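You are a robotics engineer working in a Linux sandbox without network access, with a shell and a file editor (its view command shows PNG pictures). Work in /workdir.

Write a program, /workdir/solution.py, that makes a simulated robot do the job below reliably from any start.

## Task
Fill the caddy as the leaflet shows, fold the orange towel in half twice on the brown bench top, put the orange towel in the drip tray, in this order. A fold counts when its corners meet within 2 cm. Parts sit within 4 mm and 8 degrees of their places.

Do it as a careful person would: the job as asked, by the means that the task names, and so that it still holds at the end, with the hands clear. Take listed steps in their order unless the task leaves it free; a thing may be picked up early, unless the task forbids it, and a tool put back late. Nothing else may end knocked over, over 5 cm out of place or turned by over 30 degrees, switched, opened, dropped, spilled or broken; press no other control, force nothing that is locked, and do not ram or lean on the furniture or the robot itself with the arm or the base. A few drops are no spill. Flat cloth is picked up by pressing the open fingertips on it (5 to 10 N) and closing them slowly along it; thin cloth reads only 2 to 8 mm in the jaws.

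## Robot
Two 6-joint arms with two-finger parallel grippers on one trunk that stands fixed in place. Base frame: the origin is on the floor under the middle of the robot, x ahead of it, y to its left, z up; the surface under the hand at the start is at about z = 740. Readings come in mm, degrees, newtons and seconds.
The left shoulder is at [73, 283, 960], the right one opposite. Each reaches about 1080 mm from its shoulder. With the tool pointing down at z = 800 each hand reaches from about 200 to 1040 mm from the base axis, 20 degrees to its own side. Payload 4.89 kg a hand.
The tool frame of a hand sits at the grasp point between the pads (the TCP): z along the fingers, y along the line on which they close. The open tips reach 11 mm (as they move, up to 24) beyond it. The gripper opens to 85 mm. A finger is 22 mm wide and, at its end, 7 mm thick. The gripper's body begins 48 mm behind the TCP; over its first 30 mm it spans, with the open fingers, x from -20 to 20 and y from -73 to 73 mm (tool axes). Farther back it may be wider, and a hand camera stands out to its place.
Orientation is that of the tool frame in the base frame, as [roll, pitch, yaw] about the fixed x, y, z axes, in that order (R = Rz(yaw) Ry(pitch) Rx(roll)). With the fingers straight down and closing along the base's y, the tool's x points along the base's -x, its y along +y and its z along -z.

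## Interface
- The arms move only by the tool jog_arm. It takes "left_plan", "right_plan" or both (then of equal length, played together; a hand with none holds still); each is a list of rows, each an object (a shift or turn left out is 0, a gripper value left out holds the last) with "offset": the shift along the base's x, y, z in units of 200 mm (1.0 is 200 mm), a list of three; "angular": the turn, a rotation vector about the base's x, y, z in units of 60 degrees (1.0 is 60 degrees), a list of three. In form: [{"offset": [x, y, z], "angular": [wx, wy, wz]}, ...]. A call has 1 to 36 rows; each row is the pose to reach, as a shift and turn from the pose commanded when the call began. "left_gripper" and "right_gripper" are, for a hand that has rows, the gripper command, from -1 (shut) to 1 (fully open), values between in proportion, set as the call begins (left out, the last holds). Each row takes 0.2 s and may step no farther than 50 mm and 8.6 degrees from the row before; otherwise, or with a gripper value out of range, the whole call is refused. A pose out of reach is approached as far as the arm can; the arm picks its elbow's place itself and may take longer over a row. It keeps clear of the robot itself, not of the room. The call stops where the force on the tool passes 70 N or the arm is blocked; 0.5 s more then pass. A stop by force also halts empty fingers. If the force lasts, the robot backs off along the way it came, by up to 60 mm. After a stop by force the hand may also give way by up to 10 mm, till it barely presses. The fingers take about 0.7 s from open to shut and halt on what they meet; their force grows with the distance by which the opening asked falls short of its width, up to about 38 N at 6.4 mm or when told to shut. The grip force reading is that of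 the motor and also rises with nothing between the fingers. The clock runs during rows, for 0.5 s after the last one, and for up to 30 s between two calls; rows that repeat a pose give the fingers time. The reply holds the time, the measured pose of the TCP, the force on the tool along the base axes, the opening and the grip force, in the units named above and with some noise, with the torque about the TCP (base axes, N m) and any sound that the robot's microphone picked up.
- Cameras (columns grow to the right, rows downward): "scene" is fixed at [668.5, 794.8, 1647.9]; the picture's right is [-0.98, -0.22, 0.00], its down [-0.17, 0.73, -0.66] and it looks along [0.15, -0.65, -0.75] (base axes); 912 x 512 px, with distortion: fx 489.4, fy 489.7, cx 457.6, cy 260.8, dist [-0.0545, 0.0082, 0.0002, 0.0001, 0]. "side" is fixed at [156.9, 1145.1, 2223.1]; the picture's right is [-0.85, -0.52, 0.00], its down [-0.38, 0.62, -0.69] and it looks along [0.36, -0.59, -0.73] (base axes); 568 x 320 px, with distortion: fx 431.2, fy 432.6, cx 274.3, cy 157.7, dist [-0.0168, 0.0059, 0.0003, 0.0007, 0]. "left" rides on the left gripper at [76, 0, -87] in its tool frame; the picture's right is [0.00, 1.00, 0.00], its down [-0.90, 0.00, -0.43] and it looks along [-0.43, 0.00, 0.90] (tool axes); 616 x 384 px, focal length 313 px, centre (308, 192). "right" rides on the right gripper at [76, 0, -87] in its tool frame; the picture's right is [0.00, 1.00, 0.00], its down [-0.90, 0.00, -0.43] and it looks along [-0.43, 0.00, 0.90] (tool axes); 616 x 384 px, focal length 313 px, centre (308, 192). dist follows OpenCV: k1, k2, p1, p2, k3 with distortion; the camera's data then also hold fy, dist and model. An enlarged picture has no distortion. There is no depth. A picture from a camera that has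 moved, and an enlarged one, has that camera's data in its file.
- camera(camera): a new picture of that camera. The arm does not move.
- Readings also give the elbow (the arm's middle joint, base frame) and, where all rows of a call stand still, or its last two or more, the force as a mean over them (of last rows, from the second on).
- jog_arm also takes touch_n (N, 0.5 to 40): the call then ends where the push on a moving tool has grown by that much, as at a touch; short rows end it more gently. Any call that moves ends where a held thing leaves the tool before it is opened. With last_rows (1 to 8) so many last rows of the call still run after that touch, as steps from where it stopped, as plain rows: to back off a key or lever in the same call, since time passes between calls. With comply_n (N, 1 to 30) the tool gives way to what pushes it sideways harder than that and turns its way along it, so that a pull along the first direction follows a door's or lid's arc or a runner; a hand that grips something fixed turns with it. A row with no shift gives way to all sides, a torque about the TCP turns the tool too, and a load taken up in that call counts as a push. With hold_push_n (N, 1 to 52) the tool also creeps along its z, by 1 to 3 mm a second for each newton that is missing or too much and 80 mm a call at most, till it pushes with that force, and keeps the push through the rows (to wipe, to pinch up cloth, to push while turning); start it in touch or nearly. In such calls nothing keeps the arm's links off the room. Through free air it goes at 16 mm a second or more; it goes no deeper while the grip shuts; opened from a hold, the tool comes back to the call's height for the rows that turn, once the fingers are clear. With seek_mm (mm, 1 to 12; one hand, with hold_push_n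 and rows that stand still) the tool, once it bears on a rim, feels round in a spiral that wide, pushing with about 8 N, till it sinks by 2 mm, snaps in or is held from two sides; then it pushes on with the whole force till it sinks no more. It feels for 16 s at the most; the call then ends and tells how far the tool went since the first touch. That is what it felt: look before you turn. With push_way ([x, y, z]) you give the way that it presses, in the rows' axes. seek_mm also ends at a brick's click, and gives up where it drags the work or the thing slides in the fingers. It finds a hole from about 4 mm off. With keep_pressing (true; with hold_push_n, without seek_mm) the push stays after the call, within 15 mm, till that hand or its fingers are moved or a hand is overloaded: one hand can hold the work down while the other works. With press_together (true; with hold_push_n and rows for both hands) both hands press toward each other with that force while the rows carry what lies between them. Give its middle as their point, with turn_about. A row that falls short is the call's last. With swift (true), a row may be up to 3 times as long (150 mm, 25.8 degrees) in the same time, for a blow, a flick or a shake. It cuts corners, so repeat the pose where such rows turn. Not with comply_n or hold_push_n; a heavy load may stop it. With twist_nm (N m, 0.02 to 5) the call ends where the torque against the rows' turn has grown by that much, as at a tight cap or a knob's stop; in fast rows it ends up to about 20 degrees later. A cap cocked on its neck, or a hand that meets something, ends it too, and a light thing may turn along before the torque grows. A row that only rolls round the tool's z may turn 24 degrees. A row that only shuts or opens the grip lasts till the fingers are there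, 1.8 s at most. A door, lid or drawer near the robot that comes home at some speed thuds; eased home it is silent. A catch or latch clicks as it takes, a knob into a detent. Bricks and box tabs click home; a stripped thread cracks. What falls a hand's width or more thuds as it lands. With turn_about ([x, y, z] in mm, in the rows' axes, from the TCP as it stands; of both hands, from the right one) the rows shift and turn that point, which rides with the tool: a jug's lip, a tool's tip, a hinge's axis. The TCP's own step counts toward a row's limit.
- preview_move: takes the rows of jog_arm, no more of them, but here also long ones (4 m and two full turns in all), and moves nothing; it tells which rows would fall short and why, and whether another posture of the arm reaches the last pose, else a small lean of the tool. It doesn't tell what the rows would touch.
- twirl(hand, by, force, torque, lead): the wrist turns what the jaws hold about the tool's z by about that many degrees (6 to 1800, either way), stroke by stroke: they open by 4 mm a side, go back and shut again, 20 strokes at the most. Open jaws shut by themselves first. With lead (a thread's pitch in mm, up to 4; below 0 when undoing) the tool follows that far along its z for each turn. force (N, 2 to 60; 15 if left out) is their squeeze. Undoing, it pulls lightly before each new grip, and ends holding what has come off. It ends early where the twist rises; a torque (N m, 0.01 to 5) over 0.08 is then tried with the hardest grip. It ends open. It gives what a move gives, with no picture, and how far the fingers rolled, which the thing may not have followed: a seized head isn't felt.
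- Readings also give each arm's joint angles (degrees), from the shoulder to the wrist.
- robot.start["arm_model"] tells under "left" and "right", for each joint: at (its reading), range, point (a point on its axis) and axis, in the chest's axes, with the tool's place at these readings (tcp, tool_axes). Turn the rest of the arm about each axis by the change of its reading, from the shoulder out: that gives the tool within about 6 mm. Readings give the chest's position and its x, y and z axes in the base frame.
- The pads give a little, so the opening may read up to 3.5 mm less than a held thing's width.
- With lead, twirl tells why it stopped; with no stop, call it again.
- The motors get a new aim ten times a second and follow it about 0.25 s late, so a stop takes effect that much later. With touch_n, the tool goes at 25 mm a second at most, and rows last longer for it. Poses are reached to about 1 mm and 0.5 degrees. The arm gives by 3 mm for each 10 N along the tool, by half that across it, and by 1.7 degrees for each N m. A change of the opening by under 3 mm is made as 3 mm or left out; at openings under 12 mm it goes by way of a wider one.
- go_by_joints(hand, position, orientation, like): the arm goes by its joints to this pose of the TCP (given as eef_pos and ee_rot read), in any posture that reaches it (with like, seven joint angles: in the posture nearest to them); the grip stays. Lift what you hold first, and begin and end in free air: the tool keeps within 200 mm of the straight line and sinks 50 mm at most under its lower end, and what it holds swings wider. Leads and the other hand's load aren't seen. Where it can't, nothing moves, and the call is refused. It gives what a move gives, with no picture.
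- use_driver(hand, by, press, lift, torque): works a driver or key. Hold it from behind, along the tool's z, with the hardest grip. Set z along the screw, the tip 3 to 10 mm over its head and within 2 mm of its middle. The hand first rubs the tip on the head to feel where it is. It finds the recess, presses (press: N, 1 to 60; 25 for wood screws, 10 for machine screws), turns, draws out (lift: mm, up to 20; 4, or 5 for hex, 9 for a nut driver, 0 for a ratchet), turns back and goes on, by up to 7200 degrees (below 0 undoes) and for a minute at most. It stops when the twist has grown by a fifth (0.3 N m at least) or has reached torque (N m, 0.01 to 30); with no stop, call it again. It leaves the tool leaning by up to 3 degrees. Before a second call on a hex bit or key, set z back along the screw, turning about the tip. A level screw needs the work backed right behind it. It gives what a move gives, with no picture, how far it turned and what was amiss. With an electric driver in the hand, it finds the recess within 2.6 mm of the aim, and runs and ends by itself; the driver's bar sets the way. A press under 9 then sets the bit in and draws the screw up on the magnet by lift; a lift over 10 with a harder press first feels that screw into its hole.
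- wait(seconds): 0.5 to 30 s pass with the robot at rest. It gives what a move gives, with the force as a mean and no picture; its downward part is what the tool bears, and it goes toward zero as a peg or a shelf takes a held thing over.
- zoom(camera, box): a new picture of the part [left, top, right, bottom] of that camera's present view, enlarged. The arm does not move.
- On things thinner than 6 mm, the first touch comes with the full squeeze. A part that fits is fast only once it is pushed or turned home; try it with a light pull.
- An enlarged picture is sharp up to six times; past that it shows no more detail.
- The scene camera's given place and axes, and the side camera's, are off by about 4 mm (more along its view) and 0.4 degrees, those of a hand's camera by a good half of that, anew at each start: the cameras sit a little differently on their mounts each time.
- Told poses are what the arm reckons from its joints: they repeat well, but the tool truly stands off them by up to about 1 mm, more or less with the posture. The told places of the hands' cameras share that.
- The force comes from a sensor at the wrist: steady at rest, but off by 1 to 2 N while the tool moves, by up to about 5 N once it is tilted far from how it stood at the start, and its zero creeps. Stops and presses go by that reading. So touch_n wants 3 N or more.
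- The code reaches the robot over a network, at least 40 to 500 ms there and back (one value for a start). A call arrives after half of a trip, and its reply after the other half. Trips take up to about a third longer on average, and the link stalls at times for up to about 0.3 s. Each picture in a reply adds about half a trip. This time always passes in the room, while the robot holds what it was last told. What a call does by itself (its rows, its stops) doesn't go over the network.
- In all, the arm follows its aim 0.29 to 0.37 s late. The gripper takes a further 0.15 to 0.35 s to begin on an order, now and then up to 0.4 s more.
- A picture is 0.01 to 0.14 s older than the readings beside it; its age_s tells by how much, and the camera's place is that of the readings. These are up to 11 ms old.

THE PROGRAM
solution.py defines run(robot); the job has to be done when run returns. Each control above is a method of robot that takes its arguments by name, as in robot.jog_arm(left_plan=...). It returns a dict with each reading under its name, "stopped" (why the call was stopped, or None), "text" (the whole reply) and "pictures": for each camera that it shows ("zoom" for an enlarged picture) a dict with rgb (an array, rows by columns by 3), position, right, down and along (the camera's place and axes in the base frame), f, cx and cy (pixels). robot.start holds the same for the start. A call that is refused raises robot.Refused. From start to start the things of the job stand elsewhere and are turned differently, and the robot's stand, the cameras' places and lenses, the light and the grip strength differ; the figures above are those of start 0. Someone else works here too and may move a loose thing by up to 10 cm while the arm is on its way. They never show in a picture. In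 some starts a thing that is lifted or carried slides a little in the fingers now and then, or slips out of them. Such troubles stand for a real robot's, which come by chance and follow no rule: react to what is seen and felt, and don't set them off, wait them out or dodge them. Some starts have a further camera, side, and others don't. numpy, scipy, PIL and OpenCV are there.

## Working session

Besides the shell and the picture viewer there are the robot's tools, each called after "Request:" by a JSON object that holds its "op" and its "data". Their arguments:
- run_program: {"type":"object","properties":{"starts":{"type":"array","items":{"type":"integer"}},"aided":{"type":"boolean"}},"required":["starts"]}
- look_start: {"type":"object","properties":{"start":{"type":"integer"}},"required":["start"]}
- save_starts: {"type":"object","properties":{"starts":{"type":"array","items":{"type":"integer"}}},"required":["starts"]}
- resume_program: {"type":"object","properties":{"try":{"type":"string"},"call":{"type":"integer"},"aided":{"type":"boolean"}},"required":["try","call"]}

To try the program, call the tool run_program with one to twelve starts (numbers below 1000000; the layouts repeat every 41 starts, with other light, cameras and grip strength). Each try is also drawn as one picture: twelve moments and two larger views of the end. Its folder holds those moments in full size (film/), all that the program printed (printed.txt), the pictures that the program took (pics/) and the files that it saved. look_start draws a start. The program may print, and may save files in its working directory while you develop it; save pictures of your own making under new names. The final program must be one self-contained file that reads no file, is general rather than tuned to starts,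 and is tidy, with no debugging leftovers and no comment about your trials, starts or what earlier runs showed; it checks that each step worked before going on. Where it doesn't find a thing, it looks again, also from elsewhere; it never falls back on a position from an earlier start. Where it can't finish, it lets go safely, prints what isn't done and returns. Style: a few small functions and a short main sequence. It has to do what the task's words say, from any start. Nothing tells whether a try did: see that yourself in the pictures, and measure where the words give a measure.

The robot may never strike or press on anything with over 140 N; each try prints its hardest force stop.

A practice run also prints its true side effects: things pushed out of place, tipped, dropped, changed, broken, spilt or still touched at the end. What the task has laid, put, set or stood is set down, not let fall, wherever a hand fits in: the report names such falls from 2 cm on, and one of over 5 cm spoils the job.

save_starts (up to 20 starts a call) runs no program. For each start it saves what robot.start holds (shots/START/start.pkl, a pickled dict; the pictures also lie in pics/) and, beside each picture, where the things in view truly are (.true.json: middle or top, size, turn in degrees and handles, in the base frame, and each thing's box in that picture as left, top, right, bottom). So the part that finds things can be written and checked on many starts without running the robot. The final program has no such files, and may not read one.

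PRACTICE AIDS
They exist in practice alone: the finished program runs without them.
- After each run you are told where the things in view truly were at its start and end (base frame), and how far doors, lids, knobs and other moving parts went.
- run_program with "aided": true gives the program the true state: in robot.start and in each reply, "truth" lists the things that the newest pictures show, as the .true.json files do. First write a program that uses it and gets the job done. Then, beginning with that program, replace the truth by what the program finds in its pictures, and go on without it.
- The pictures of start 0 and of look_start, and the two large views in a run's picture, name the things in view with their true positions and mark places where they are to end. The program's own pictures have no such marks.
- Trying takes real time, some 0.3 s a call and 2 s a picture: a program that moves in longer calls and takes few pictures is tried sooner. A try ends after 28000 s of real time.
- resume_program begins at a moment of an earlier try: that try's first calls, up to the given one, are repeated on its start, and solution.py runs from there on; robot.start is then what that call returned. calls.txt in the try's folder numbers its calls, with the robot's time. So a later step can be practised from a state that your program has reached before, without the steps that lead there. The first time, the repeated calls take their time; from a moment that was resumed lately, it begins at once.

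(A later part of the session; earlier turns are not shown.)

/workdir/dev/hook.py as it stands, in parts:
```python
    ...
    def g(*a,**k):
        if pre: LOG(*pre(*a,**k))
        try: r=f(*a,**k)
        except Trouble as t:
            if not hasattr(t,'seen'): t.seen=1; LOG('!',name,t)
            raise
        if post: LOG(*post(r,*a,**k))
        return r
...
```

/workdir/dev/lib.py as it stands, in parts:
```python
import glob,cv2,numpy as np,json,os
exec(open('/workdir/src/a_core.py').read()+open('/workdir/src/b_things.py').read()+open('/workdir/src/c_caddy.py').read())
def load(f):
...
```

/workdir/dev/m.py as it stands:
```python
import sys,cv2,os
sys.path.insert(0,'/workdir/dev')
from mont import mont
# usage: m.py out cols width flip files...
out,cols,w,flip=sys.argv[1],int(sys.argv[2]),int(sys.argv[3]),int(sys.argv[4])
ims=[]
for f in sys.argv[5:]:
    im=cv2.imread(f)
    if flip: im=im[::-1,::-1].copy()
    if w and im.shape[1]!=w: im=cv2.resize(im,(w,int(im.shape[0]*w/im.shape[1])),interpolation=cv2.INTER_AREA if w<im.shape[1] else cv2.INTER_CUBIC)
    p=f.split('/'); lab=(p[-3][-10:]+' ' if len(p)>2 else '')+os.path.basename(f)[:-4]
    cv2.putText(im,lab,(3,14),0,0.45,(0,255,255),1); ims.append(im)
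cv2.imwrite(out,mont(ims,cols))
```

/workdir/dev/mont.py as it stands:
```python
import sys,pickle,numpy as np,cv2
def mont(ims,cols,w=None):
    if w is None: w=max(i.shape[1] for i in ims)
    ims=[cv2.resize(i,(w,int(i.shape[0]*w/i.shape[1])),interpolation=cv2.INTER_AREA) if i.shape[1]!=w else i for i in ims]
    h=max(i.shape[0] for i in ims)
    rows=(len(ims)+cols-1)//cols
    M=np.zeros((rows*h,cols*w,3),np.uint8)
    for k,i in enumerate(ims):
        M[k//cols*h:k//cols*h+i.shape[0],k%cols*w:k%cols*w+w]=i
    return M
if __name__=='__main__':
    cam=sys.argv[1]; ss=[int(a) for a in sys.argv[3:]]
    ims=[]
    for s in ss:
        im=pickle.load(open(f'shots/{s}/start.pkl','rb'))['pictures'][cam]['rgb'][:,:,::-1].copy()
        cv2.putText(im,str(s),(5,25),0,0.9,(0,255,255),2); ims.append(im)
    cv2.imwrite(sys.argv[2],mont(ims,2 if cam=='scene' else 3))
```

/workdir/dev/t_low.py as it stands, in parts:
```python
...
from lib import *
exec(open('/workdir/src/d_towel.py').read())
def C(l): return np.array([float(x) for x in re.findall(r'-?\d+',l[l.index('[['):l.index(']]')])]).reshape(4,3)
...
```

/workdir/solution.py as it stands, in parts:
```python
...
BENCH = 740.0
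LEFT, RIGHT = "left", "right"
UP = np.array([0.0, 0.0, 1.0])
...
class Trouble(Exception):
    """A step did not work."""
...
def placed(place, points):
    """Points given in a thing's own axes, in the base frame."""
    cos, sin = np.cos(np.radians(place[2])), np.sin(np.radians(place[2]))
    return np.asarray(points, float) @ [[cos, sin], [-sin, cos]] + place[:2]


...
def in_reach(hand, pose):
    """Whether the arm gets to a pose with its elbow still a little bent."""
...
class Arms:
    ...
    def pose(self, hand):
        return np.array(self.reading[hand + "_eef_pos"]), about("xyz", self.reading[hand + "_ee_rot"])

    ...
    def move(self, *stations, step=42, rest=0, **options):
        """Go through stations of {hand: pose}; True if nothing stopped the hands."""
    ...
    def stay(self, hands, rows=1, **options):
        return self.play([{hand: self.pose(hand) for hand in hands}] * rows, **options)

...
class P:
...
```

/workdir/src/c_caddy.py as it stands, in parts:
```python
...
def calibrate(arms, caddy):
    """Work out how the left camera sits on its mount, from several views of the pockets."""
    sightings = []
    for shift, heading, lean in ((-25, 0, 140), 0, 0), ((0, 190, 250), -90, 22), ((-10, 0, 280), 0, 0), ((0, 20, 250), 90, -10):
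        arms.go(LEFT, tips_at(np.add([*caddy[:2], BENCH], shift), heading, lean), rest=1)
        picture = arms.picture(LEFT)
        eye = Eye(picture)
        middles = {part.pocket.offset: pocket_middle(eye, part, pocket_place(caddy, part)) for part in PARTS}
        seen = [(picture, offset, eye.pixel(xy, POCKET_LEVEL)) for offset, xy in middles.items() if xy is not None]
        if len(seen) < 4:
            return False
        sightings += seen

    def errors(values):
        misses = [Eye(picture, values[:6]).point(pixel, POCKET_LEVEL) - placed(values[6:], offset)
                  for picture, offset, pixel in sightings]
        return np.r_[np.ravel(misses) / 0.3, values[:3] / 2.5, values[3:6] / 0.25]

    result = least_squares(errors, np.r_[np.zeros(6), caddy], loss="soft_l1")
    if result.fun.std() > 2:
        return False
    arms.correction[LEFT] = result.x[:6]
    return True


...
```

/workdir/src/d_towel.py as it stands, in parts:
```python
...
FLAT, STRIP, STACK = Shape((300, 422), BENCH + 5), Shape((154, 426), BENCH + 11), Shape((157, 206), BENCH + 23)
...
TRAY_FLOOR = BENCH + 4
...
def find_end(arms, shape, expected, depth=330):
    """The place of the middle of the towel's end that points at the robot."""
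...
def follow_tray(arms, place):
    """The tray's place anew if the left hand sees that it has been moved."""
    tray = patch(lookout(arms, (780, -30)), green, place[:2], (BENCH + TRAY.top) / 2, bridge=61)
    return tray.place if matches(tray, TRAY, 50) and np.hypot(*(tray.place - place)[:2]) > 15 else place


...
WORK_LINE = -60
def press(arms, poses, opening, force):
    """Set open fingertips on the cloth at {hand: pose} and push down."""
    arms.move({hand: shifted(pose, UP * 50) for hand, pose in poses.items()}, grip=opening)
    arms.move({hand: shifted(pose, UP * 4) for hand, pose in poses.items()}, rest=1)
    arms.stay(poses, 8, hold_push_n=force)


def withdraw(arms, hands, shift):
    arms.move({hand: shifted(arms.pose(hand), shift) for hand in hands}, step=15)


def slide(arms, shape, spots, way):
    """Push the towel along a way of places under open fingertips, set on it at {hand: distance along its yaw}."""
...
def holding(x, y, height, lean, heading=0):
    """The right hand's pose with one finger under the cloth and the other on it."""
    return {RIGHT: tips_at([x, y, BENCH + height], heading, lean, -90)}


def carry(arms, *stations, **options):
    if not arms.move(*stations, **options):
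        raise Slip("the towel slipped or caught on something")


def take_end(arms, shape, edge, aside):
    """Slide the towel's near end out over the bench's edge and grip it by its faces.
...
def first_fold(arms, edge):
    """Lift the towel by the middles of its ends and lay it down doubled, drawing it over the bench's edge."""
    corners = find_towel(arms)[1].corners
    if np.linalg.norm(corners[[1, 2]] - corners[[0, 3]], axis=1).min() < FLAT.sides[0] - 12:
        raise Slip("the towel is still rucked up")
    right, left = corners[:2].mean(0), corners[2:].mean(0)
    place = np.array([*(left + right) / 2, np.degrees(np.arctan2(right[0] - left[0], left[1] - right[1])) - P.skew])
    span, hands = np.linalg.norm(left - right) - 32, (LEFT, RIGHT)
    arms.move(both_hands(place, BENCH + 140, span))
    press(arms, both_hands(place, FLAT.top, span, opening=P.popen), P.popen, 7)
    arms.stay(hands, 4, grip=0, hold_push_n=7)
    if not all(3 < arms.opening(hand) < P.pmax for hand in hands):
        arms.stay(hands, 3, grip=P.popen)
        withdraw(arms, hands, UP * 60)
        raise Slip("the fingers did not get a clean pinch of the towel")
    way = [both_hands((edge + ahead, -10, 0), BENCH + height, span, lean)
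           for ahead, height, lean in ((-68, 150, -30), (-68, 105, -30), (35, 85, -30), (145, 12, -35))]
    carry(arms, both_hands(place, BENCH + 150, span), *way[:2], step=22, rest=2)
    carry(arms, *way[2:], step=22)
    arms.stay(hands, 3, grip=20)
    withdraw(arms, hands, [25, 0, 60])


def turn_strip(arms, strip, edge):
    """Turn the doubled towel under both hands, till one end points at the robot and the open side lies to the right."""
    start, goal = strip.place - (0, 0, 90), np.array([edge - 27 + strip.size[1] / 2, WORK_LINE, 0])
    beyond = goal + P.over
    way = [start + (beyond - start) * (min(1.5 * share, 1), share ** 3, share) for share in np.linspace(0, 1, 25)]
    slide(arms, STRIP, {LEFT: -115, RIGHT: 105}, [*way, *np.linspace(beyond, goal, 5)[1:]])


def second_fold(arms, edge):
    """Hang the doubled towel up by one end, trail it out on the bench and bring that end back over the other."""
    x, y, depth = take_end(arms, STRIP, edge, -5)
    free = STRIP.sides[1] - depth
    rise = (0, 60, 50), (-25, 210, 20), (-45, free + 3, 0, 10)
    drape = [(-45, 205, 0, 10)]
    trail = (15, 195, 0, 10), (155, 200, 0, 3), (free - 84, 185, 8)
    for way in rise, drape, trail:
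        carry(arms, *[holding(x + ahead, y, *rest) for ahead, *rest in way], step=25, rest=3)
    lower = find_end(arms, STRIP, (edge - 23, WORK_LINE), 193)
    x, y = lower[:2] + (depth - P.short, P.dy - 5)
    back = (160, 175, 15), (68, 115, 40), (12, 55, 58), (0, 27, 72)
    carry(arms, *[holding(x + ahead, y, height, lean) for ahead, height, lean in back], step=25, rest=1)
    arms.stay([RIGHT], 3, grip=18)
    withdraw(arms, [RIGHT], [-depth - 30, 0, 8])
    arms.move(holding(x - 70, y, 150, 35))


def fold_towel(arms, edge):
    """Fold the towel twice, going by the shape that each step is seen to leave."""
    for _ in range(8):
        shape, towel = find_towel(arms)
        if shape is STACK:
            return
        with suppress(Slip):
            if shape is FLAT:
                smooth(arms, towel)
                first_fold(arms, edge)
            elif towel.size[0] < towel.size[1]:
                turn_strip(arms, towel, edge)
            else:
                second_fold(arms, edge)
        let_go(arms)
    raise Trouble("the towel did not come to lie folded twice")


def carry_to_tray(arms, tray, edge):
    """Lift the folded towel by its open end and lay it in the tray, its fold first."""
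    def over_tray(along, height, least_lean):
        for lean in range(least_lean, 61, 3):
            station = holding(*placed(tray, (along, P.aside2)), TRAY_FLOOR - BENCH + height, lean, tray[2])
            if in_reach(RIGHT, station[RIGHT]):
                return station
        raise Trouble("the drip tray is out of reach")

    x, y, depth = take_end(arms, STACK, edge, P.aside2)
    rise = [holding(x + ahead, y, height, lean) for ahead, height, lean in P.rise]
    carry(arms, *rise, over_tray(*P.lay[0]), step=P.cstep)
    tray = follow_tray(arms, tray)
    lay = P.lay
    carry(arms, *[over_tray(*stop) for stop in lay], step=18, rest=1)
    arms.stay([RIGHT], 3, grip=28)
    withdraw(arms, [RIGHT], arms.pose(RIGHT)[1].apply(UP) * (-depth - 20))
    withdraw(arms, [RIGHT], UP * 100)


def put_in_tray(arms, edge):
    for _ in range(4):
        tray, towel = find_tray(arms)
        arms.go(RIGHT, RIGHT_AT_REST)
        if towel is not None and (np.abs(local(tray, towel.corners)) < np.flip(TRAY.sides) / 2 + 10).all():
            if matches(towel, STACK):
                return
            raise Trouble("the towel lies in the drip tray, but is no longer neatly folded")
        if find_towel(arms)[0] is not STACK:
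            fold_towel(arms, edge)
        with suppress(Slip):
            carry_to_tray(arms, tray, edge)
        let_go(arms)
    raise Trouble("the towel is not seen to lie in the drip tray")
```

```bash
cd /workdir && cp -r src dev/src_v2 && python3 - <<'E'
s=open('src/d_towel.py').read()
def rep(a,b):
    global s
    assert s.count(a)==1,(a,s.count(a)); s=s.replace(a,b)
rep('''    beyond = goal + P.over
    way = [start + (beyond - start) * (min(1.5 * share, 1), share ** 3, share) for share in np.linspace(0, 1, 25)]
    slide(arms, STRIP, {LEFT: -115, RIGHT: 105}, [*way, *np.linspace(beyond, goal, 5)[1:]])
''','''    way = [start + (goal - start) * (min(1.5 * share, 1), share ** 3, share) for share in np.linspace(0, 1, 25)]
    slide(arms, STRIP, {LEFT: -115, RIGHT: 105}, way)
''')
rep(" - P.skew])"," - 0.4])")
rep('''    span, hands = np.linalg.norm(left - right) - 32, (LEFT, RIGHT)''','''    span, hands, opening = np.linalg.norm(left - right) - 32, (LEFT, RIGHT), 38''')
rep("opening=P.popen), P.popen, 7)","opening=opening), opening, 7)")
rep("< P.pmax for","< 7.8 for")
rep("grip=P.popen)","grip=opening)")
a=s.index('def second_fold'); b=s.index('def fold_towel')
s=s[:a]+'''def second_fold(arms, edge):
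    """Hang the doubled towel up by one end, trail it out on the bench and bring that end back over the other.

    Drawing it in over the bench's edge keeps its two layers together."""
    aside = -5
    x, y, depth = take_end(arms, STRIP, edge, aside)
    free = STRIP.sides[1] - depth
    rise = [(0, 60, 50), (-25, 210, 20), (-45, free + 3, 0, 10)]
    lower = [(-45, 205, 0, 10)]
    trail = [(15, 195, 0, 10), (155, 200, 0, 3), (free - 84, 185, 8)]
    for way in rise, lower, trail:
        carry(arms, *holding_along(x, y, way), step=25, rest=3)
    x, y = find_end(arms, STRIP, (edge - 23, WORK_LINE), 193)[:2] + (depth - 7, aside - 6)
    carry(arms, *holding_along(x, y, [(160, 175, 15), (68, 115, 40), (12, 55, 58), (0, 27, 72)]), step=25, rest=1)
    arms.stay([RIGHT], 3, grip=18)
    withdraw(arms, [RIGHT], [-depth - 30, 0, 8])
    arms.move(holding(x - 70, y, 150, 35))


'''+s[b:]
rep('''def carry(arms, *stations''','''def holding_along(x, y, way):
    """Such poses for stops given as (distance ahead of x, height, lean, heading)."""
    return [holding(x + ahead, y, *rest) for ahead, *rest in way]


def carry(arms, *stations''')
a=s.index('def carry_to_tray'); b=s.index('def put_in_tray')
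s=s[:a]+'''def over_tray(tray, along, aside, height, least_lean):
    """The holding pose over a point of the tray, leaning no more than the reach demands."""
    for lean in range(least_lean, 61, 3):
        station = holding(*placed(tray, (along, aside)), TRAY_FLOOR - BENCH + height, lean, tray[2])
        if in_reach(RIGHT, station[RIGHT]):
            return station
    raise Trouble("the drip tray is out of reach")


def carry_to_tray(arms, tray, edge):
    """Lift the folded towel by its open end and lay it in the tray, its fold first."""
    aside = -15
    lay = [(125, 235, 30), (125, 185, 30), (65, 160, 32), (5, 110, 42), (-30, 65, 55), (-45, 34, 60)]
    x, y, depth = take_end(arms, STACK, edge, aside)
    rise = holding_along(x, y, [(10, 60, 52), (95, 160, 35), (155, 235, 25)])
    carry(arms, *rise, over_tray(tray, aside, *lay[0]), step=35)
    tray = follow_tray(arms, tray)
    carry(arms, *[over_tray(tray, aside, *stop) for stop in lay], step=18, rest=1)
    arms.stay([RIGHT], 3, grip=28)
    withdraw(arms, [RIGHT], arms.pose(RIGHT)[1].apply(UP) * (-depth - 20))
    withdraw(arms, [RIGHT], UP * 100)


'''.replace("def over_tray(tray, along, aside, height, least_lean)","def over_tray(tray, aside, along, height, least_lean)")+s[b:]
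assert 'P.' not in s.replace('UP.','').replace('STRIP.','')
open('src/d_towel.py','w').write(s)
E
cat > dev/final.sh <<'E'
#!/bin/bash
cd /workdir; python3 - <<'F'
parts=[open(f'src/{n}.py').read().strip('\n') for n in ('a_core','b_things','c_caddy','d_towel','e_main')]
s='\n\n\n'.join(parts)+'\n'; open('solution.py','w').write(s)
import ast,re; t=ast.parse(s)
names=[n.name for n in ast.walk(t) if isinstance(n,(ast.FunctionDef,ast.ClassDef))]+re.findall(r'\b[A-Z][A-Z_]{2,}\b',s)
print('lines',s.count('\n'),'long',[i+1 for i,l in enumerate(s.split('\n')) if len(l)>120],'unused',{n for n in names if len(re.findall(r'\b'+n+r'\b',s))<2})
F
E
chmod +x dev/final.sh; dev/final.sh; ls runs/100_start135; cat runs/100_start135/printed.txt | head -5
```

```text
lines 956 long [421] unused {'INTER_LINEAR', 'TM_SQDIFF', 'RETR_EXTERNAL', 'run', 'CHAIN_APPROX_NONE', 'MORPH_CLOSE'}
calls.txt
film
film.png
log.txt
pics
printed.txt
solution.py
The caddy is filled and the folded towel lies in the tray.
```

```bash
cd /workdir && python3 - <<'E'
s=open('src/c_caddy.py').read()
a='''    sightings = []
    for shift, heading, lean in ((-25, 0, 140), 0, 0), ((0, 190, 250), -90, 22), ((-10, 0, 280), 0, 0), ((0, 20, 250), 90, -10):
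'''
b='''    views = ((-25, 0, 140), 0, 0), ((0, 190, 250), -90, 22), ((-10, 0, 280), 0, 0), ((0, 20, 250), 90, -10)
    sightings = []
    for shift, heading, lean in views:
'''
assert a in s; open('src/c_caddy.py','w').write(s.replace(a,b))
E
dev/final.sh
```

```text
lines 957 long [] unused {'TM_SQDIFF', 'MORPH_CLOSE', 'run', 'INTER_LINEAR', 'RETR_EXTERNAL', 'CHAIN_APPROX_NONE'}
```

Request:
{"op": "run_program", "data": {"starts": [221,229,230,232,233,234,205,207,210,213]}}

```text
start 221: the program ran to its end; ended at 678 s after 283 calls; force stops 0; side effects: none; picture: runs/101_start221/film.png
truly, at the start (base frame, mm): mains filter middle [899.0, 216.0, 767.0], turned -72.0 degrees; grease tub middle [847.0, 492.0, 759.0], turned -71.0 degrees; blanking cap middle [876.0, 280.0, 750.0], turned -80.0 degrees; door catch middle [1008.0, 267.0, 754.0], turned -76.0 degrees; sealed bearing middle [852.0, 347.0, 747.0], turned -70.0 degrees; thermostat middle [1008.0, 364.0, 755.0], turned -81.0 degrees; tape reel middle [916.0, 422.0, 748.0], turned -90.0 degrees; motor brush middle [952.0, 325.0, 754.0], turned -100.0 degrees; orange towel middle [805.0, -15.0, 744.0], its own corners [[671.0, -225.0, 743.0], [944.0, -225.0, 743.0], [953.0, 192.0, 743.0], [657.0, 194.0, 744.0]], 99% lying open; brown bench top top [960.0, 0.0, 740.0], turned -90.0 degrees; drip top [824.0, -403.0, 744.0], turned -107.0 degrees; spares caddy middle [710.0, 370.0, 748.0], turned -90.0 degrees
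truly, at the end (base frame, mm): mains filter middle [759.0, 468.0, 777.0], turned -91.0 degrees; grease tub middle [758.0, 402.0, 768.0], turned -89.0 degrees; blanking cap middle [758.0, 339.0, 760.0], turned -79.0 degrees; door catch middle [758.0, 272.0, 764.0], turned -90.0 degrees; sealed bearing middle [681.0, 467.0, 757.0], turned -69.0 degrees; thermostat middle [680.0, 403.0, 765.0], turned -89.0 degrees; tape reel middle [681.0, 338.0, 758.0], turned -90.0 degrees; motor brush middle [679.0, 272.0, 764.0], turned -90.0 degrees; orange towel middle [849.0, -420.0, 755.0], its own corners [[734.0, -453.0, 747.0], [730.0, -451.0, 753.0], [729.0, -449.0, 759.0], [743.0, -462.0, 765.0]], 27% lying open; brown bench top top [960.0, 0.0, 740.0], turned -90.0 degrees; drip top [824.0, -403.0, 744.0], turned -107.0 degrees; drip tray middle [824.0, -403.0, 752.0], turned -107.0 degrees; spares caddy middle [710.0, 370.0, 748.0], turned -90.0 degrees
The caddy is filled and the folded towel lies in the tray.

start 229: the program ran to its end; ended at 679 s after 312 calls; force stops 0; side effects: none; picture: runs/101_start229/film.png
truly, at the start (base frame, mm): mains filter middle [961.0, 246.0, 767.0], turned -66.0 degrees; grease tub middle [862.0, 505.0, 759.0], turned -100.0 degrees; blanking cap middle [849.0, 258.0, 750.0], turned -113.0 degrees; door catch middle [911.0, 252.0, 754.0], turned -101.0 degrees; sealed bearing middle [838.0, 347.0, 747.0], turned -86.0 degrees; thermostat middle [940.0, 506.0, 755.0], turned -90.0 degrees; tape reel middle [927.0, 335.0, 748.0], turned -116.0 degrees; motor brush middle [831.0, 434.0, 754.0], turned -91.0 degrees; orange towel middle [805.0, -15.0, 744.0], its own corners [[671.0, -225.0,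 743.0], [944.0, -225.0, 743.0], [953.0, 192.0, 743.0], [657.0, 194.0, 744.0]], 99% lying open; brown bench top top [960.0, 0.0, 740.0], turned -90.0 degrees; drip top [869.0, -403.0, 744.0], turned -106.0 degrees; spares caddy middle [710.0, 370.0, 748.0], turned -90.0 degrees
truly, at the end (base frame, mm): mains filter middle [759.0, 468.0, 777.0], turned -90.0 degrees; grease tub middle [757.0, 403.0, 768.0], turned -89.0 degrees; blanking cap middle [757.0, 338.0, 760.0], turned -113.0 degrees; door catch middle [758.0, 272.0, 764.0], turned -91.0 degrees; sealed bearing middle [680.0, 469.0, 760.0], turned -90.0 degrees; thermostat middle [680.0, 403.0, 765.0], turned -90.0 degrees; tape reel middle [679.0, 338.0, 758.0], turned -118.0 degrees; motor brush middle [681.0, 273.0, 764.0], turned -91.0 degrees; orange towel middle [892.0, -420.0, 756.0], its own corners [[778.0, -457.0, 747.0], [773.0, -453.0, 752.0], [774.0, -451.0, 759.0], [786.0, -463.0, 765.0]], 26% lying open; brown bench top top [960.0, 0.0, 740.0], turned -90.0 degrees; drip top [869.0, -403.0, 744.0], turned -106.0 degrees; drip tray middle [869.0, -403.0, 752.0], turned -106.0 degrees; spares caddy middle [710.0, 370.0, 748.0], turned -90.0 degrees
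The caddy is filled and the folded towel lies in the tray.

start 230: the program ran to its end; ended at 611 s after 260 calls; force stops 0; side effects: none; picture: runs/101_start230/film.png
truly, at the start (base frame, mm): mains filter middle [900.0, 217.0, 767.0], turned -94.0 degrees; grease tub middle [830.0, 536.0, 759.0], turned -90.0 degrees; blanking cap middle [851.0, 272.0, 750.0], turned -86.0 degrees; door catch middle [928.0, 311.0, 754.0], turned -61.0 degrees; sealed bearing middle [857.0, 340.0, 747.0], turned -84.0 degrees; thermostat middle [934.0, 492.0, 755.0], turned -104.0 degrees; tape reel middle [918.0, 412.0, 748.0], turned -92.0 degrees; motor brush middle [843.0, 424.0, 754.0], turned -97.0 degrees; orange towel middle [805.0, -15.0, 744.0], its own corners [[671.0, -225.0, 743.0], [944.0, -225.0, 743.0], [953.0, 192.0, 743.0], [657.0, 194.0, 744.0]], 99% lying open; brown bench top top [960.0, 0.0, 740.0], turned -90.0 degrees; drip top [860.0, -409.0, 744.0], turned -116.0 degrees; spares caddy middle [710.0, 370.0, 748.0], turned -90.0 degrees
truly, at the end (base frame, mm): mains filter middle [758.0, 467.0, 777.0], turned -90.0 degrees; grease tub middle [758.0, 402.0, 768.0], turned -92.0 degrees; blanking cap middle [758.0, 338.0, 760.0], turned -85.0 degrees; door catch middle [758.0, 271.0, 764.0], turned -90.0 degrees; sealed bearing middle [680.0, 467.0, 757.0], turned -85.0 degrees; thermostat middle [679.0, 403.0, 765.0], turned -90.0 degrees; tape reel middle [681.0, 338.0, 758.0], turned -92.0 degrees; motor brush middle [680.0, 272.0, 764.0], turned -90.0 degrees; orange towel middle [886.0, -425.0, 755.0], its own corners [[768.0, -442.0, 747.0], [765.0, -442.0, 753.0], [762.0, -439.0, 759.0], [776.0, -452.0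, 766.0]], 27% lying open; brown bench top top [960.0, 0.0, 740.0], turned -90.0 degrees; drip top [860.0, -409.0, 744.0], turned -116.0 degrees; drip tray middle [860.0, -409.0, 752.0], turned -116.0 degrees; spares caddy middle [710.0, 370.0, 748.0], turned -90.0 degrees; leaflet middle [1088.0, 343.0, 873.0], turned -90.0 degrees
The caddy is filled and the folded towel lies in the tray.

start 232: the program ran to its end; ended at 548 s after 247 calls; force stops 0; side effects: none; picture: runs/101_start232/film.png
truly, at the start (base frame, mm): mains filter middle [978.0, 281.0, 767.0], turned -62.0 degrees; grease tub middle [847.0, 518.0, 759.0], turned -82.0 degrees; blanking cap middle [885.0, 242.0, 750.0], turned -110.0 degrees; door catch middle [920.0, 320.0, 754.0], turned -89.0 degrees; sealed bearing middle [841.0, 341.0, 747.0], turned -106.0 degrees; thermostat middle [948.0, 525.0, 755.0], turned -100.0 degrees; tape reel middle [914.0, 400.0, 748.0], turned -89.0 degrees; motor brush middle [844.0, 427.0, 754.0], turned -75.0 degrees; orange towel middle [805.0, -15.0, 744.0], its own corners [[671.0, -225.0, 743.0], [944.0, -225.0, 743.0], [953.0, 192.0, 743.0], [657.0, 194.0, 744.0]], 99% lying open; brown bench top top [960.0, 0.0, 740.0], turned -90.0 degrees; drip top [896.0, -377.0, 744.0], turned -96.0 degrees; spares caddy middle [710.0, 370.0, 748.0], turned -90.0 degrees
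truly, at the end (base frame, mm): mains filter middle [759.0, 468.0, 777.0], turned -89.0 degrees; grease tub middle [759.0, 403.0, 768.0], turned -90.0 degrees; blanking cap middle [758.0, 338.0, 760.0], turned -109.0 degrees; door catch middle [759.0, 273.0, 764.0], turned -90.0 degrees; sealed bearing middle [680.0, 467.0, 757.0], turned -106.0 degrees; thermostat middle [679.0, 403.0, 765.0], turned -89.0 degrees; tape reel middle [681.0, 338.0, 758.0], turned -89.0 degrees; motor brush middle [681.0, 273.0, 764.0], turned -90.0 degrees; orange towel middle [922.0, -391.0, 755.0], its own corners [[816.0, -448.0, 747.0], [811.0, -445.0, 752.0], [811.0, -445.0, 759.0], [824.0, -452.0, 765.0]], 26% lying open; brown bench top top [960.0, 0.0, 740.0], turned -90.0 degrees; drip top [896.0, -377.0, 744.0], turned -96.0 degrees; spares caddy middle [710.0, 370.0, 748.0], turned -90.0 degrees; drip tray middle [896.0, -377.0, 752.0], turned -96.0 degrees
The caddy is filled and the folded towel lies in the tray.

start 233: the program ran to its end; ended at 646 s after 266 calls; force stops 0; side effects: none; picture: runs/101_start233/film.png
truly, at the start (base frame, mm): mains filter middle [954.0, 274.0, 767.0], turned -64.0 degrees; grease tub middle [843.0, 506.0, 759.0], turned -66.0 degrees; blanking cap middle [900.0, 234.0, 750.0], turned -90.0 degrees; door catch middle [918.0, 338.0, 754.0], turned -82.0 degrees; sealed bearing middle [851.0, 341.0, 747.0], turned -85.0 degrees; thermostat middle [915.0, 502.0, 755.0], turned -89.0 degrees; tape reel middle [941.0, 429.0, 748.0], turned -70.0 degrees; motor brush middle [817.0, 420.0, 754.0], turned -95.0 degrees; orange towel middle [805.0, -15.0, 744.0], its own corners [[671.0, -225.0, 743.0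], [944.0, -225.0, 743.0], [953.0, 192.0, 743.0], [657.0, 194.0, 744.0]], 99% lying open; brown bench top top [960.0, 0.0, 740.0], turned -90.0 degrees; drip top [873.0, -434.0, 744.0], turned -88.0 degrees; spares caddy middle [710.0, 370.0, 748.0], turned -90.0 degrees
truly, at the end (base frame, mm): mains filter middle [759.0, 468.0, 777.0], turned -90.0 degrees; grease tub middle [758.0, 402.0, 768.0], turned -90.0 degrees; blanking cap middle [758.0, 338.0, 760.0], turned -90.0 degrees; door catch middle [759.0, 273.0, 764.0], turned -90.0 degrees; sealed bearing middle [680.0, 467.0, 757.0], turned -86.0 degrees; thermostat middle [679.0, 402.0, 765.0], turned -90.0 degrees; tape reel middle [681.0, 339.0, 758.0], turned -70.0 degrees; motor brush middle [679.0, 272.0, 764.0], turned -90.0 degrees; orange towel middle [899.0, -447.0, 755.0], its own corners [[798.0, -511.0, 747.0], [793.0, -512.0, 753.0], [794.0, -510.0, 759.0], [809.0, -518.0, 766.0]], 27% lying open; brown bench top top [960.0, 0.0, 740.0], turned -90.0 degrees; drip top [873.0, -434.0, 744.0], turned -88.0 degrees; drip tray middle [873.0, -434.0, 752.0], turned -88.0 degrees; spares caddy middle [710.0, 370.0, 748.0], turned -90.0 degrees; leaflet middle [1102.0, 321.0, 873.0], turned -88.0 degrees
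The caddy is filled and the folded towel lies in the tray.

start 234: the program ran to its end; ended at 594 s after 267 calls; force stops 0; side effects: none; picture: runs/101_start234/film.png
truly, at the start (base frame, mm): mains filter middle [835.0, 226.0, 767.0], turned -102.0 degrees; grease tub middle [843.0, 518.0, 759.0], turned -97.0 degrees; blanking cap middle [909.0, 233.0, 750.0], turned -86.0 degrees; door catch middle [979.0, 335.0, 754.0], turned -92.0 degrees; sealed bearing middle [846.0, 346.0, 747.0], turned -75.0 degrees; thermostat middle [991.0, 510.0, 755.0], turned -86.0 degrees; tape reel middle [955.0, 409.0, 748.0], turned -103.0 degrees; motor brush middle [930.0, 307.0, 754.0], turned -108.0 degrees; orange towel middle [805.0, -15.0, 744.0], its own corners [[671.0, -225.0, 743.0], [944.0, -225.0, 743.0], [953.0, 192.0, 743.0], [657.0, 194.0, 744.0]], 99% lying open; brown bench top top [960.0, 0.0, 740.0], turned -90.0 degrees; drip top [884.0, -426.0, 744.0], turned -81.0 degrees
truly, at the end (base frame, mm): mains filter middle [757.0, 468.0, 777.0], turned -89.0 degrees; grease tub middle [758.0, 403.0, 768.0], turned -89.0 degrees; blanking cap middle [757.0, 338.0, 760.0], turned -86.0 degrees; door catch middle [758.0, 273.0, 764.0], turned -89.0 degrees; sealed bearing middle [679.0, 468.0, 757.0], turned -75.0 degrees; thermostat middle [681.0, 403.0, 765.0], turned -89.0 degrees; tape reel middle [681.0, 338.0, 758.0], turned -103.0 degrees; motor brush middle [679.0, 272.0, 764.0], turned -90.0 degrees; orange towel middle [909.0, -430.0, 756.0], its own corners [[818.0, -509.0, 747.0], [813.0, -507.0, 752.0], [814.0, -507.0, 758.0], [827.0, -513.0, 766.0]], 26% lying open; brown bench top top [960.0, 0.0, 740.0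], turned -90.0 degrees; drip top [884.0, -426.0, 744.0], turned -81.0 degrees; spares caddy middle [710.0, 370.0, 748.0], turned -90.0 degrees; drip tray middle [884.0, -426.0, 752.0], turned -81.0 degrees
The caddy is filled and the folded towel lies in the tray.

start 205: the program ran to its end; ended at 527 s after 238 calls; force stops 0; side effects: none; picture: runs/101_start205/film.png
truly, at the start (base frame, mm): mains filter middle [948.0, 212.0, 767.0], turned -92.0 degrees; grease tub middle [856.0, 494.0, 759.0], turned -75.0 degrees; blanking cap middle [892.0, 255.0, 750.0], turned -63.0 degrees; door catch middle [957.0, 272.0, 754.0], turned -80.0 degrees; sealed bearing middle [873.0, 339.0, 747.0], turned -87.0 degrees; thermostat middle [926.0, 515.0, 755.0], turned -87.0 degrees; tape reel middle [983.0, 448.0, 748.0], turned -86.0 degrees; motor brush middle [933.0, 344.0, 754.0], turned -79.0 degrees; orange towel middle [805.0, -15.0, 744.0], its own corners [[671.0, -225.0, 743.0], [944.0, -225.0, 743.0], [953.0, 192.0, 743.0], [657.0, 194.0, 744.0]], 99% lying open; brown bench top top [960.0, 0.0, 740.0], turned -90.0 degrees; drip top [861.0, -369.0, 744.0], turned -89.0 degrees; spares caddy middle [710.0, 370.0, 748.0], turned -90.0 degrees; drip tray middle [861.0, -369.0, 752.0], turned -89.0 degrees
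truly, at the end (base frame, mm): mains filter middle [757.0, 467.0, 777.0], turned -90.0 degrees; grease tub middle [758.0, 403.0, 768.0], turned -89.0 degrees; blanking cap middle [757.0, 337.0, 760.0], turned -63.0 degrees; door catch middle [758.0, 273.0, 764.0], turned -90.0 degrees; sealed bearing middle [680.0, 467.0, 757.0], turned -87.0 degrees; thermostat middle [679.0, 403.0, 765.0], turned -90.0 degrees; tape reel middle [680.0, 337.0, 758.0], turned -86.0 degrees; motor brush middle [680.0, 273.0, 764.0], turned -90.0 degrees; orange towel middle [890.0, -381.0, 755.0], its own corners [[791.0, -447.0, 747.0], [788.0, -447.0, 753.0], [786.0, -449.0, 759.0], [800.0, -455.0, 766.0]], 26% lying open; brown bench top top [960.0, 0.0, 740.0], turned -90.0 degrees; drip top [861.0, -369.0, 744.0], turned -89.0 degrees; drip tray middle [861.0, -369.0, 752.0], turned -89.0 degrees; spares caddy middle [710.0, 370.0, 748.0], turned -90.0 degrees
The caddy is filled and the folded towel lies in the tray.

start 207: the program ran to its end; ended at 613 s after 263 calls; force stops 0; side effects: none; picture: runs/101_start207/film.png
truly, at the start (base frame, mm): mains filter middle [871.0, 218.0, 767.0], turned -57.0 degrees; grease tub middle [856.0, 482.0, 759.0], turned -77.0 degrees; blanking cap middle [942.0, 262.0, 750.0], turned -57.0 degrees; door catch middle [1003.0, 261.0, 754.0], turned -66.0 degrees; sealed bearing middle [852.0, 337.0, 747.0], turned -75.0 degrees; thermostat middle [1011.0, 439.0, 755.0], turned -83.0 degrees; tape reel middle [931.0, 340.0, 748.0], turned -81.0 degrees; motor brush middle [896.0, 409.0, 754.0], turned -99.0 degrees; orange towel middle [805.0, -15.0, 744.0], its own corners [[671.0, -225.0, 743.0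], [944.0, -225.0, 743.0], [953.0, 192.0, 743.0], [657.0, 194.0, 744.0]], 99% lying open; brown bench top top [960.0, 0.0, 740.0], turned -90.0 degrees; drip top [850.0, -425.0, 744.0], turned -69.0 degrees
truly, at the end (base frame, mm): mains filter middle [758.0, 468.0, 777.0], turned -89.0 degrees; grease tub middle [758.0, 403.0, 768.0], turned -90.0 degrees; blanking cap middle [757.0, 338.0, 760.0], turned -56.0 degrees; door catch middle [758.0, 272.0, 764.0], turned -90.0 degrees; sealed bearing middle [680.0, 469.0, 757.0], turned -75.0 degrees; thermostat middle [680.0, 403.0, 765.0], turned -90.0 degrees; tape reel middle [680.0, 339.0, 758.0], turned -81.0 degrees; motor brush middle [680.0, 272.0, 764.0], turned -90.0 degrees; orange towel middle [877.0, -424.0, 755.0], its own corners [[805.0, -519.0, 747.0], [802.0, -522.0, 753.0], [802.0, -521.0, 759.0], [818.0, -522.0, 766.0]], 27% lying open; brown bench top top [960.0, 0.0, 740.0], turned -90.0 degrees; drip top [850.0, -425.0, 744.0], turned -69.0 degrees; drip tray middle [850.0, -425.0, 752.0], turned -69.0 degrees; spares caddy middle [710.0, 370.0, 748.0], turned -90.0 degrees
The caddy is filled and the folded towel lies in the tray.

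start 210: the program ran to its end; ended at 566 s after 240 calls; force stops 0; side effects: none; picture: runs/101_start210/film.png
truly, at the start (base frame, mm): mains filter middle [983.0, 272.0, 767.0], turned -94.0 degrees; grease tub middle [861.0, 507.0, 759.0], turned -48.0 degrees; blanking cap middle [860.0, 266.0, 750.0], turned -93.0 degrees; door catch middle [922.0, 270.0, 754.0], turned -82.0 degrees; sealed bearing middle [847.0, 341.0, 747.0], turned -90.0 degrees; thermostat middle [1039.0, 511.0, 755.0], turned -98.0 degrees; tape reel middle [966.0, 465.0, 748.0], turned -58.0 degrees; motor brush middle [848.0, 437.0, 754.0], turned -63.0 degrees; orange towel middle [805.0, -15.0, 744.0], its own corners [[671.0, -225.0, 743.0], [944.0, -225.0, 743.0], [953.0, 192.0, 743.0], [657.0, 194.0, 744.0]], 99% lying open; brown bench top top [960.0, 0.0, 740.0], turned -90.0 degrees; drip top [795.0, -433.0, 744.0], turned -85.0 degrees; spares caddy middle [710.0, 370.0, 748.0], turned -90.0 degrees; drip tray middle [795.0, -433.0, 752.0], turned -85.0 degrees
truly, at the end (base frame, mm): mains filter middle [759.0, 468.0, 777.0], turned -89.0 degrees; grease tub middle [758.0, 402.0, 768.0], turned -91.0 degrees; blanking cap middle [758.0, 338.0, 760.0], turned -93.0 degrees; door catch middle [758.0, 272.0, 764.0], turned -90.0 degrees; sealed bearing middle [680.0, 468.0, 757.0], turned -90.0 degrees; thermostat middle [679.0, 403.0, 765.0], turned -91.0 degrees; tape reel middle [679.0, 338.0, 758.0], turned -59.0 degrees; motor brush middle [680.0, 273.0, 764.0], turned -90.0 degrees; orange towel middle [825.0, -444.0, 755.0], its own corners [[731.0, -518.0, 747.0], [725.0, -517.0, 752.0], [724.0, -516.0, 759.0], [740.0, -521.0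, 765.0]], 27% lying open; brown bench top top [960.0, 0.0, 740.0], turned -90.0 degrees; drip top [795.0, -433.0, 744.0], turned -85.0 degrees; drip tray middle [795.0, -433.0, 752.0], turned -85.0 degrees; spares caddy middle [710.0, 370.0, 748.0], turned -90.0 degrees; leaflet middle [1137.0, 195.0, 873.0], turned -89.0 degrees
The caddy is filled and the folded towel lies in the tray.

start 213: the program ran to its end; ended at 591 s after 254 calls; force stops 0; side effects: none; picture: runs/101_start213/film.png
truly, at the start (base frame, mm): mains filter middle [976.0, 219.0, 767.0], turned -106.0 degrees; grease tub middle [868.0, 522.0, 759.0], turned -56.0 degrees; blanking cap middle [878.0, 275.0, 750.0], turned -87.0 degrees; door catch middle [932.0, 298.0, 754.0], turned -79.0 degrees; sealed bearing middle [854.0, 355.0, 747.0], turned -85.0 degrees; thermostat middle [1024.0, 514.0, 755.0], turned -110.0 degrees; tape reel middle [934.0, 428.0, 748.0], turned -99.0 degrees; motor brush middle [852.0, 450.0, 754.0], turned -103.0 degrees; orange towel middle [805.0, -15.0, 744.0], its own corners [[671.0, -225.0, 743.0], [944.0, -225.0, 743.0], [953.0, 192.0, 743.0], [657.0, 194.0, 744.0]], 99% lying open; brown bench top top [960.0, 0.0, 740.0], turned -90.0 degrees; drip top [796.0, -415.0, 744.0], turned -97.0 degrees; spares caddy middle [710.0, 370.0, 748.0], turned -90.0 degrees; drip tray middle [796.0, -415.0, 752.0], turned -97.0 degrees
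truly, at the end (base frame, mm): mains filter middle [759.0, 467.0, 777.0], turned -92.0 degrees; grease tub middle [758.0, 403.0, 768.0], turned -89.0 degrees; blanking cap middle [757.0, 338.0, 760.0], turned -86.0 degrees; door catch middle [758.0, 273.0, 764.0], turned -90.0 degrees; sealed bearing middle [680.0, 468.0, 757.0], turned -85.0 degrees; thermostat middle [680.0, 402.0, 765.0], turned -90.0 degrees; tape reel middle [680.0, 338.0, 758.0], turned -99.0 degrees; motor brush middle [680.0, 272.0, 764.0], turned -90.0 degrees; orange towel middle [822.0, -423.0, 755.0], its own corners [[717.0, -480.0, 747.0], [712.0, -478.0, 753.0], [711.0, -475.0, 759.0], [723.0, -482.0, 766.0]], 26% lying open; brown bench top top [960.0, 0.0, 740.0], turned -90.0 degrees; drip top [796.0, -415.0, 744.0], turned -97.0 degrees; drip tray middle [796.0, -415.0, 752.0], turned -97.0 degrees; spares caddy middle [710.0, 370.0, 748.0], turned -90.0 degrees; leaflet middle [1134.0, 189.0, 873.0], turned -99.0 degrees
The caddy is filled and the folded towel lies in the tray.
```

```bash
cd /workdir && head -3 runs/101_start229/calls.txt | cut -c1-250; grep -n "touch_n" runs/101_start229/calls.txt | cut -c1-150 | head -30; ls runs/101_start229/pics | grep png | tr '\n' ' ' | cut -c1-1200
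```

```text
1 1.8 s jog_arm
2 1.9 s camera
3 4.5 s jog_arm
000_left.png 000_right.png 000_scene.png 000_side.png 002_left.png 004_left.png 007_left.png 009_left.png 012_left.png 014_left.png 017_zoom.png 020_zoom.png 022_zoom.png 035_zoom.png 037_left.png 040_zoom.png 043_zoom.png 045_zoom.png 058_zoom.png 061_left.png 063_zoom.png 066_zoom.png 068_zoom.png 078_left.png 081_zoom.png 084_zoom.png 086_zoom.png 096_left.png 098_zoom.png 101_zoom.png 103_zoom.png 117_zoom.png 119_left.png 122_zoom.png 124_zoom.png 127_zoom.png 138_zoom.png 140_left.png 143_zoom.png 145_zoom.png 147_zoom.png 177_zoom.png 179_left.png 181_zoom.png 184_zoom.png 186_zoom.png 195_left.png 197_zoom.png 199_zoom.png 201_zoom.png 212_zoom.png 214_left.png 217_zoom.png 219_zoom.png 221_zoom.png 234_zoom.png 236_left.png 238_zoom.png 241_zoom.png 243_zoom.png 266_zoom.png 271_zoom.png 273_zoom.png 283_zoom.png 296_zoom.png 307_zoom.png 309_zoom.png 317_zoom.png 325_zoom.png 327_right.png 330_zoom.png 332_zoom.png 342_zoom.png 348_zoom.png 356_right.png 
```

```bash
cd /workdir && sed -n 125,160p runs/101_start229/calls.txt | tr '\n' ';'; P=runs/101_start229/pics; python3 dev/m.py v/a.png 3 500 0 $P/145_zoom.png $P/147_zoom.png $P/177_zoom.png $P/179_left.png $P/236_left.png $P/138_zoom.png
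```

```text
125 277.9 s jog_arm;126 279.9 s jog_arm;127 281.2 s jog_arm;128 283.6 s jog_arm;129 285.0 s jog_arm;130 287.2 s jog_arm;131 288.6 s jog_arm;132 290.8 s jog_arm;133 292.2 s jog_arm;134 294.3 s jog_arm;135 295.7 s jog_arm;136 297.7 s jog_arm;137 299.1 s jog_arm;138 301.2 s jog_arm;139 302.5 s jog_arm;140 304.1 s jog_arm;141 305.5 s jog_arm;142 308.0 s jog_arm;143 309.8 s jog_arm;144 311.0 s jog_arm;145 312.2 s jog_arm;146 312.4 s zoom;147 318.1 s jog_arm;148 318.2 s camera;149 323.5 s jog_arm;150 323.7 s zoom;151 333.9 s jog_arm;152 334.0 s zoom;153 335.9 s jog_arm;154 336.1 s zoom;155 338.4 s jog_arm;156 340.6 s jog_arm;157 342.8 s jog_arm;158 345.3 s jog_arm;159 347.3 s jog_arm;160 348.4 s jog_arm;
```

View /workdir/v/a.png

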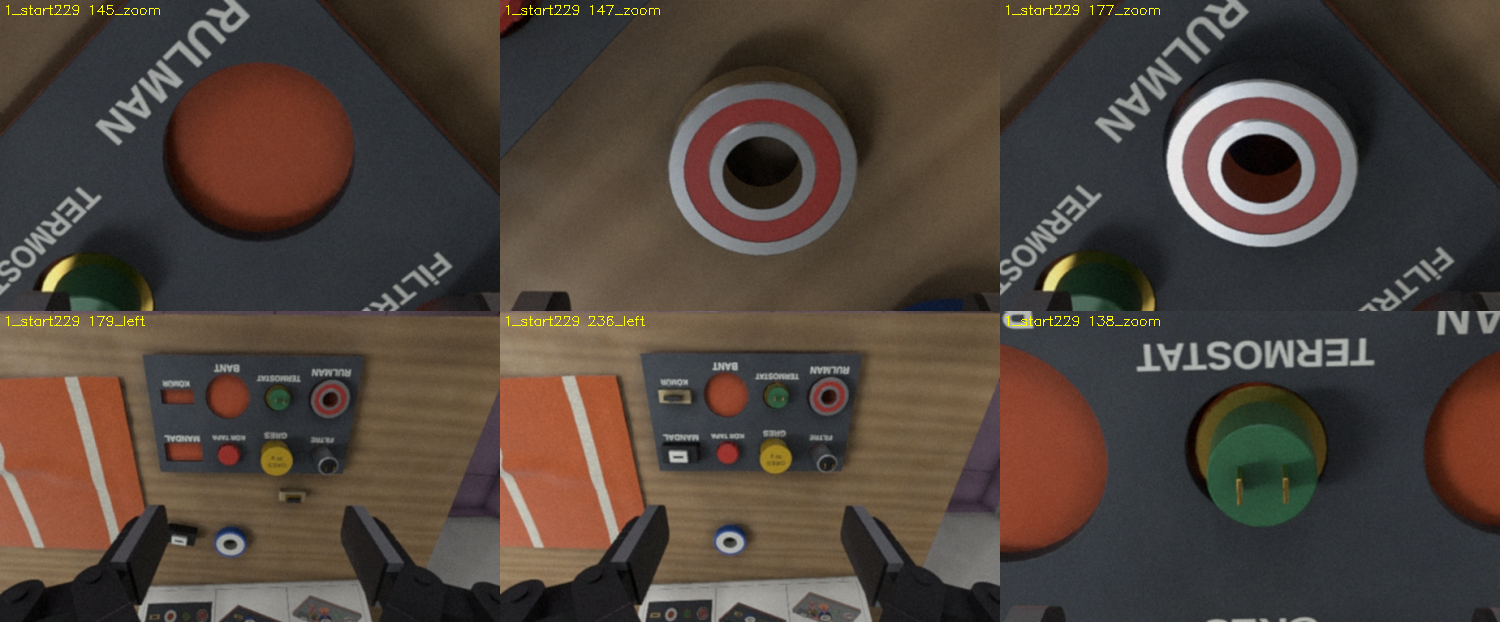

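```bash
cd /workdir && python3 - <<'E'
import glob,re,numpy as np,collections
HOLD={'cap':(28.8,8.5),'tub':(41,19),'filter':(25.3,22),'thermostat':(24.8,9),'bearing':(47,7),'catch':(25.5,10),'brush':(16,7.5),'reel':(54.6,8)}
tr=lambda o:np.interp(o,[0,12,25,40,55,70,85],[23.9,24.6,24.2,22.5,20,16.2,11.1])
D=collections.defaultdict(list)
for d in sorted(glob.glob('runs/095_*')):
    name=None;on=0
    for l in open(d+'/log.txt'):
        if l.startswith('====='): name=l.split()[2] if l.split()[1]!='thermostat' else 'thermostat'; on=0
        if l.startswith('grasp'): g=[float(x) for x in l[7:-2].split()]
        if l.startswith('pick True'): on=1; D[name].append([])
        if l.startswith('  touch') and on:
            z=float(l.strip()[:-1].split()[-1]); lean=np.radians(g[1]); D[name][-1].append(round(z-(750+HOLD[name][1]+8*np.sin(lean)+tr(g[2])*np.cos(lean))))
        if l.startswith('stowed'): on=0
for k,v in D.items(): print(k,*['/'.join(map(str,x)) for x in v])
E
```

```text
cap 1 1 0 5/6/5/0 1 0 0 0 0 0
tub 1 -1 1 1 1 0 0 1 0 1
filter 1 1 5/0 0 0 1 0 0 1 0
thermostat 1 1 5/6/0 0 0 1 1 6/6/8/8/2 0 0
bearing 1 0 0 1 0 1 1 0 0 0
catch 0 1 7/0 0 1 1 3 0 5/-1 8/2
brush 0 0 6/6/6/6/6/6/6/6/6/6/6/6/6/6/6/0 0 1 6/6/6/6/6/6/0 0 0 0
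reel 1 0  0 0 1 0 0 0 0 0
```

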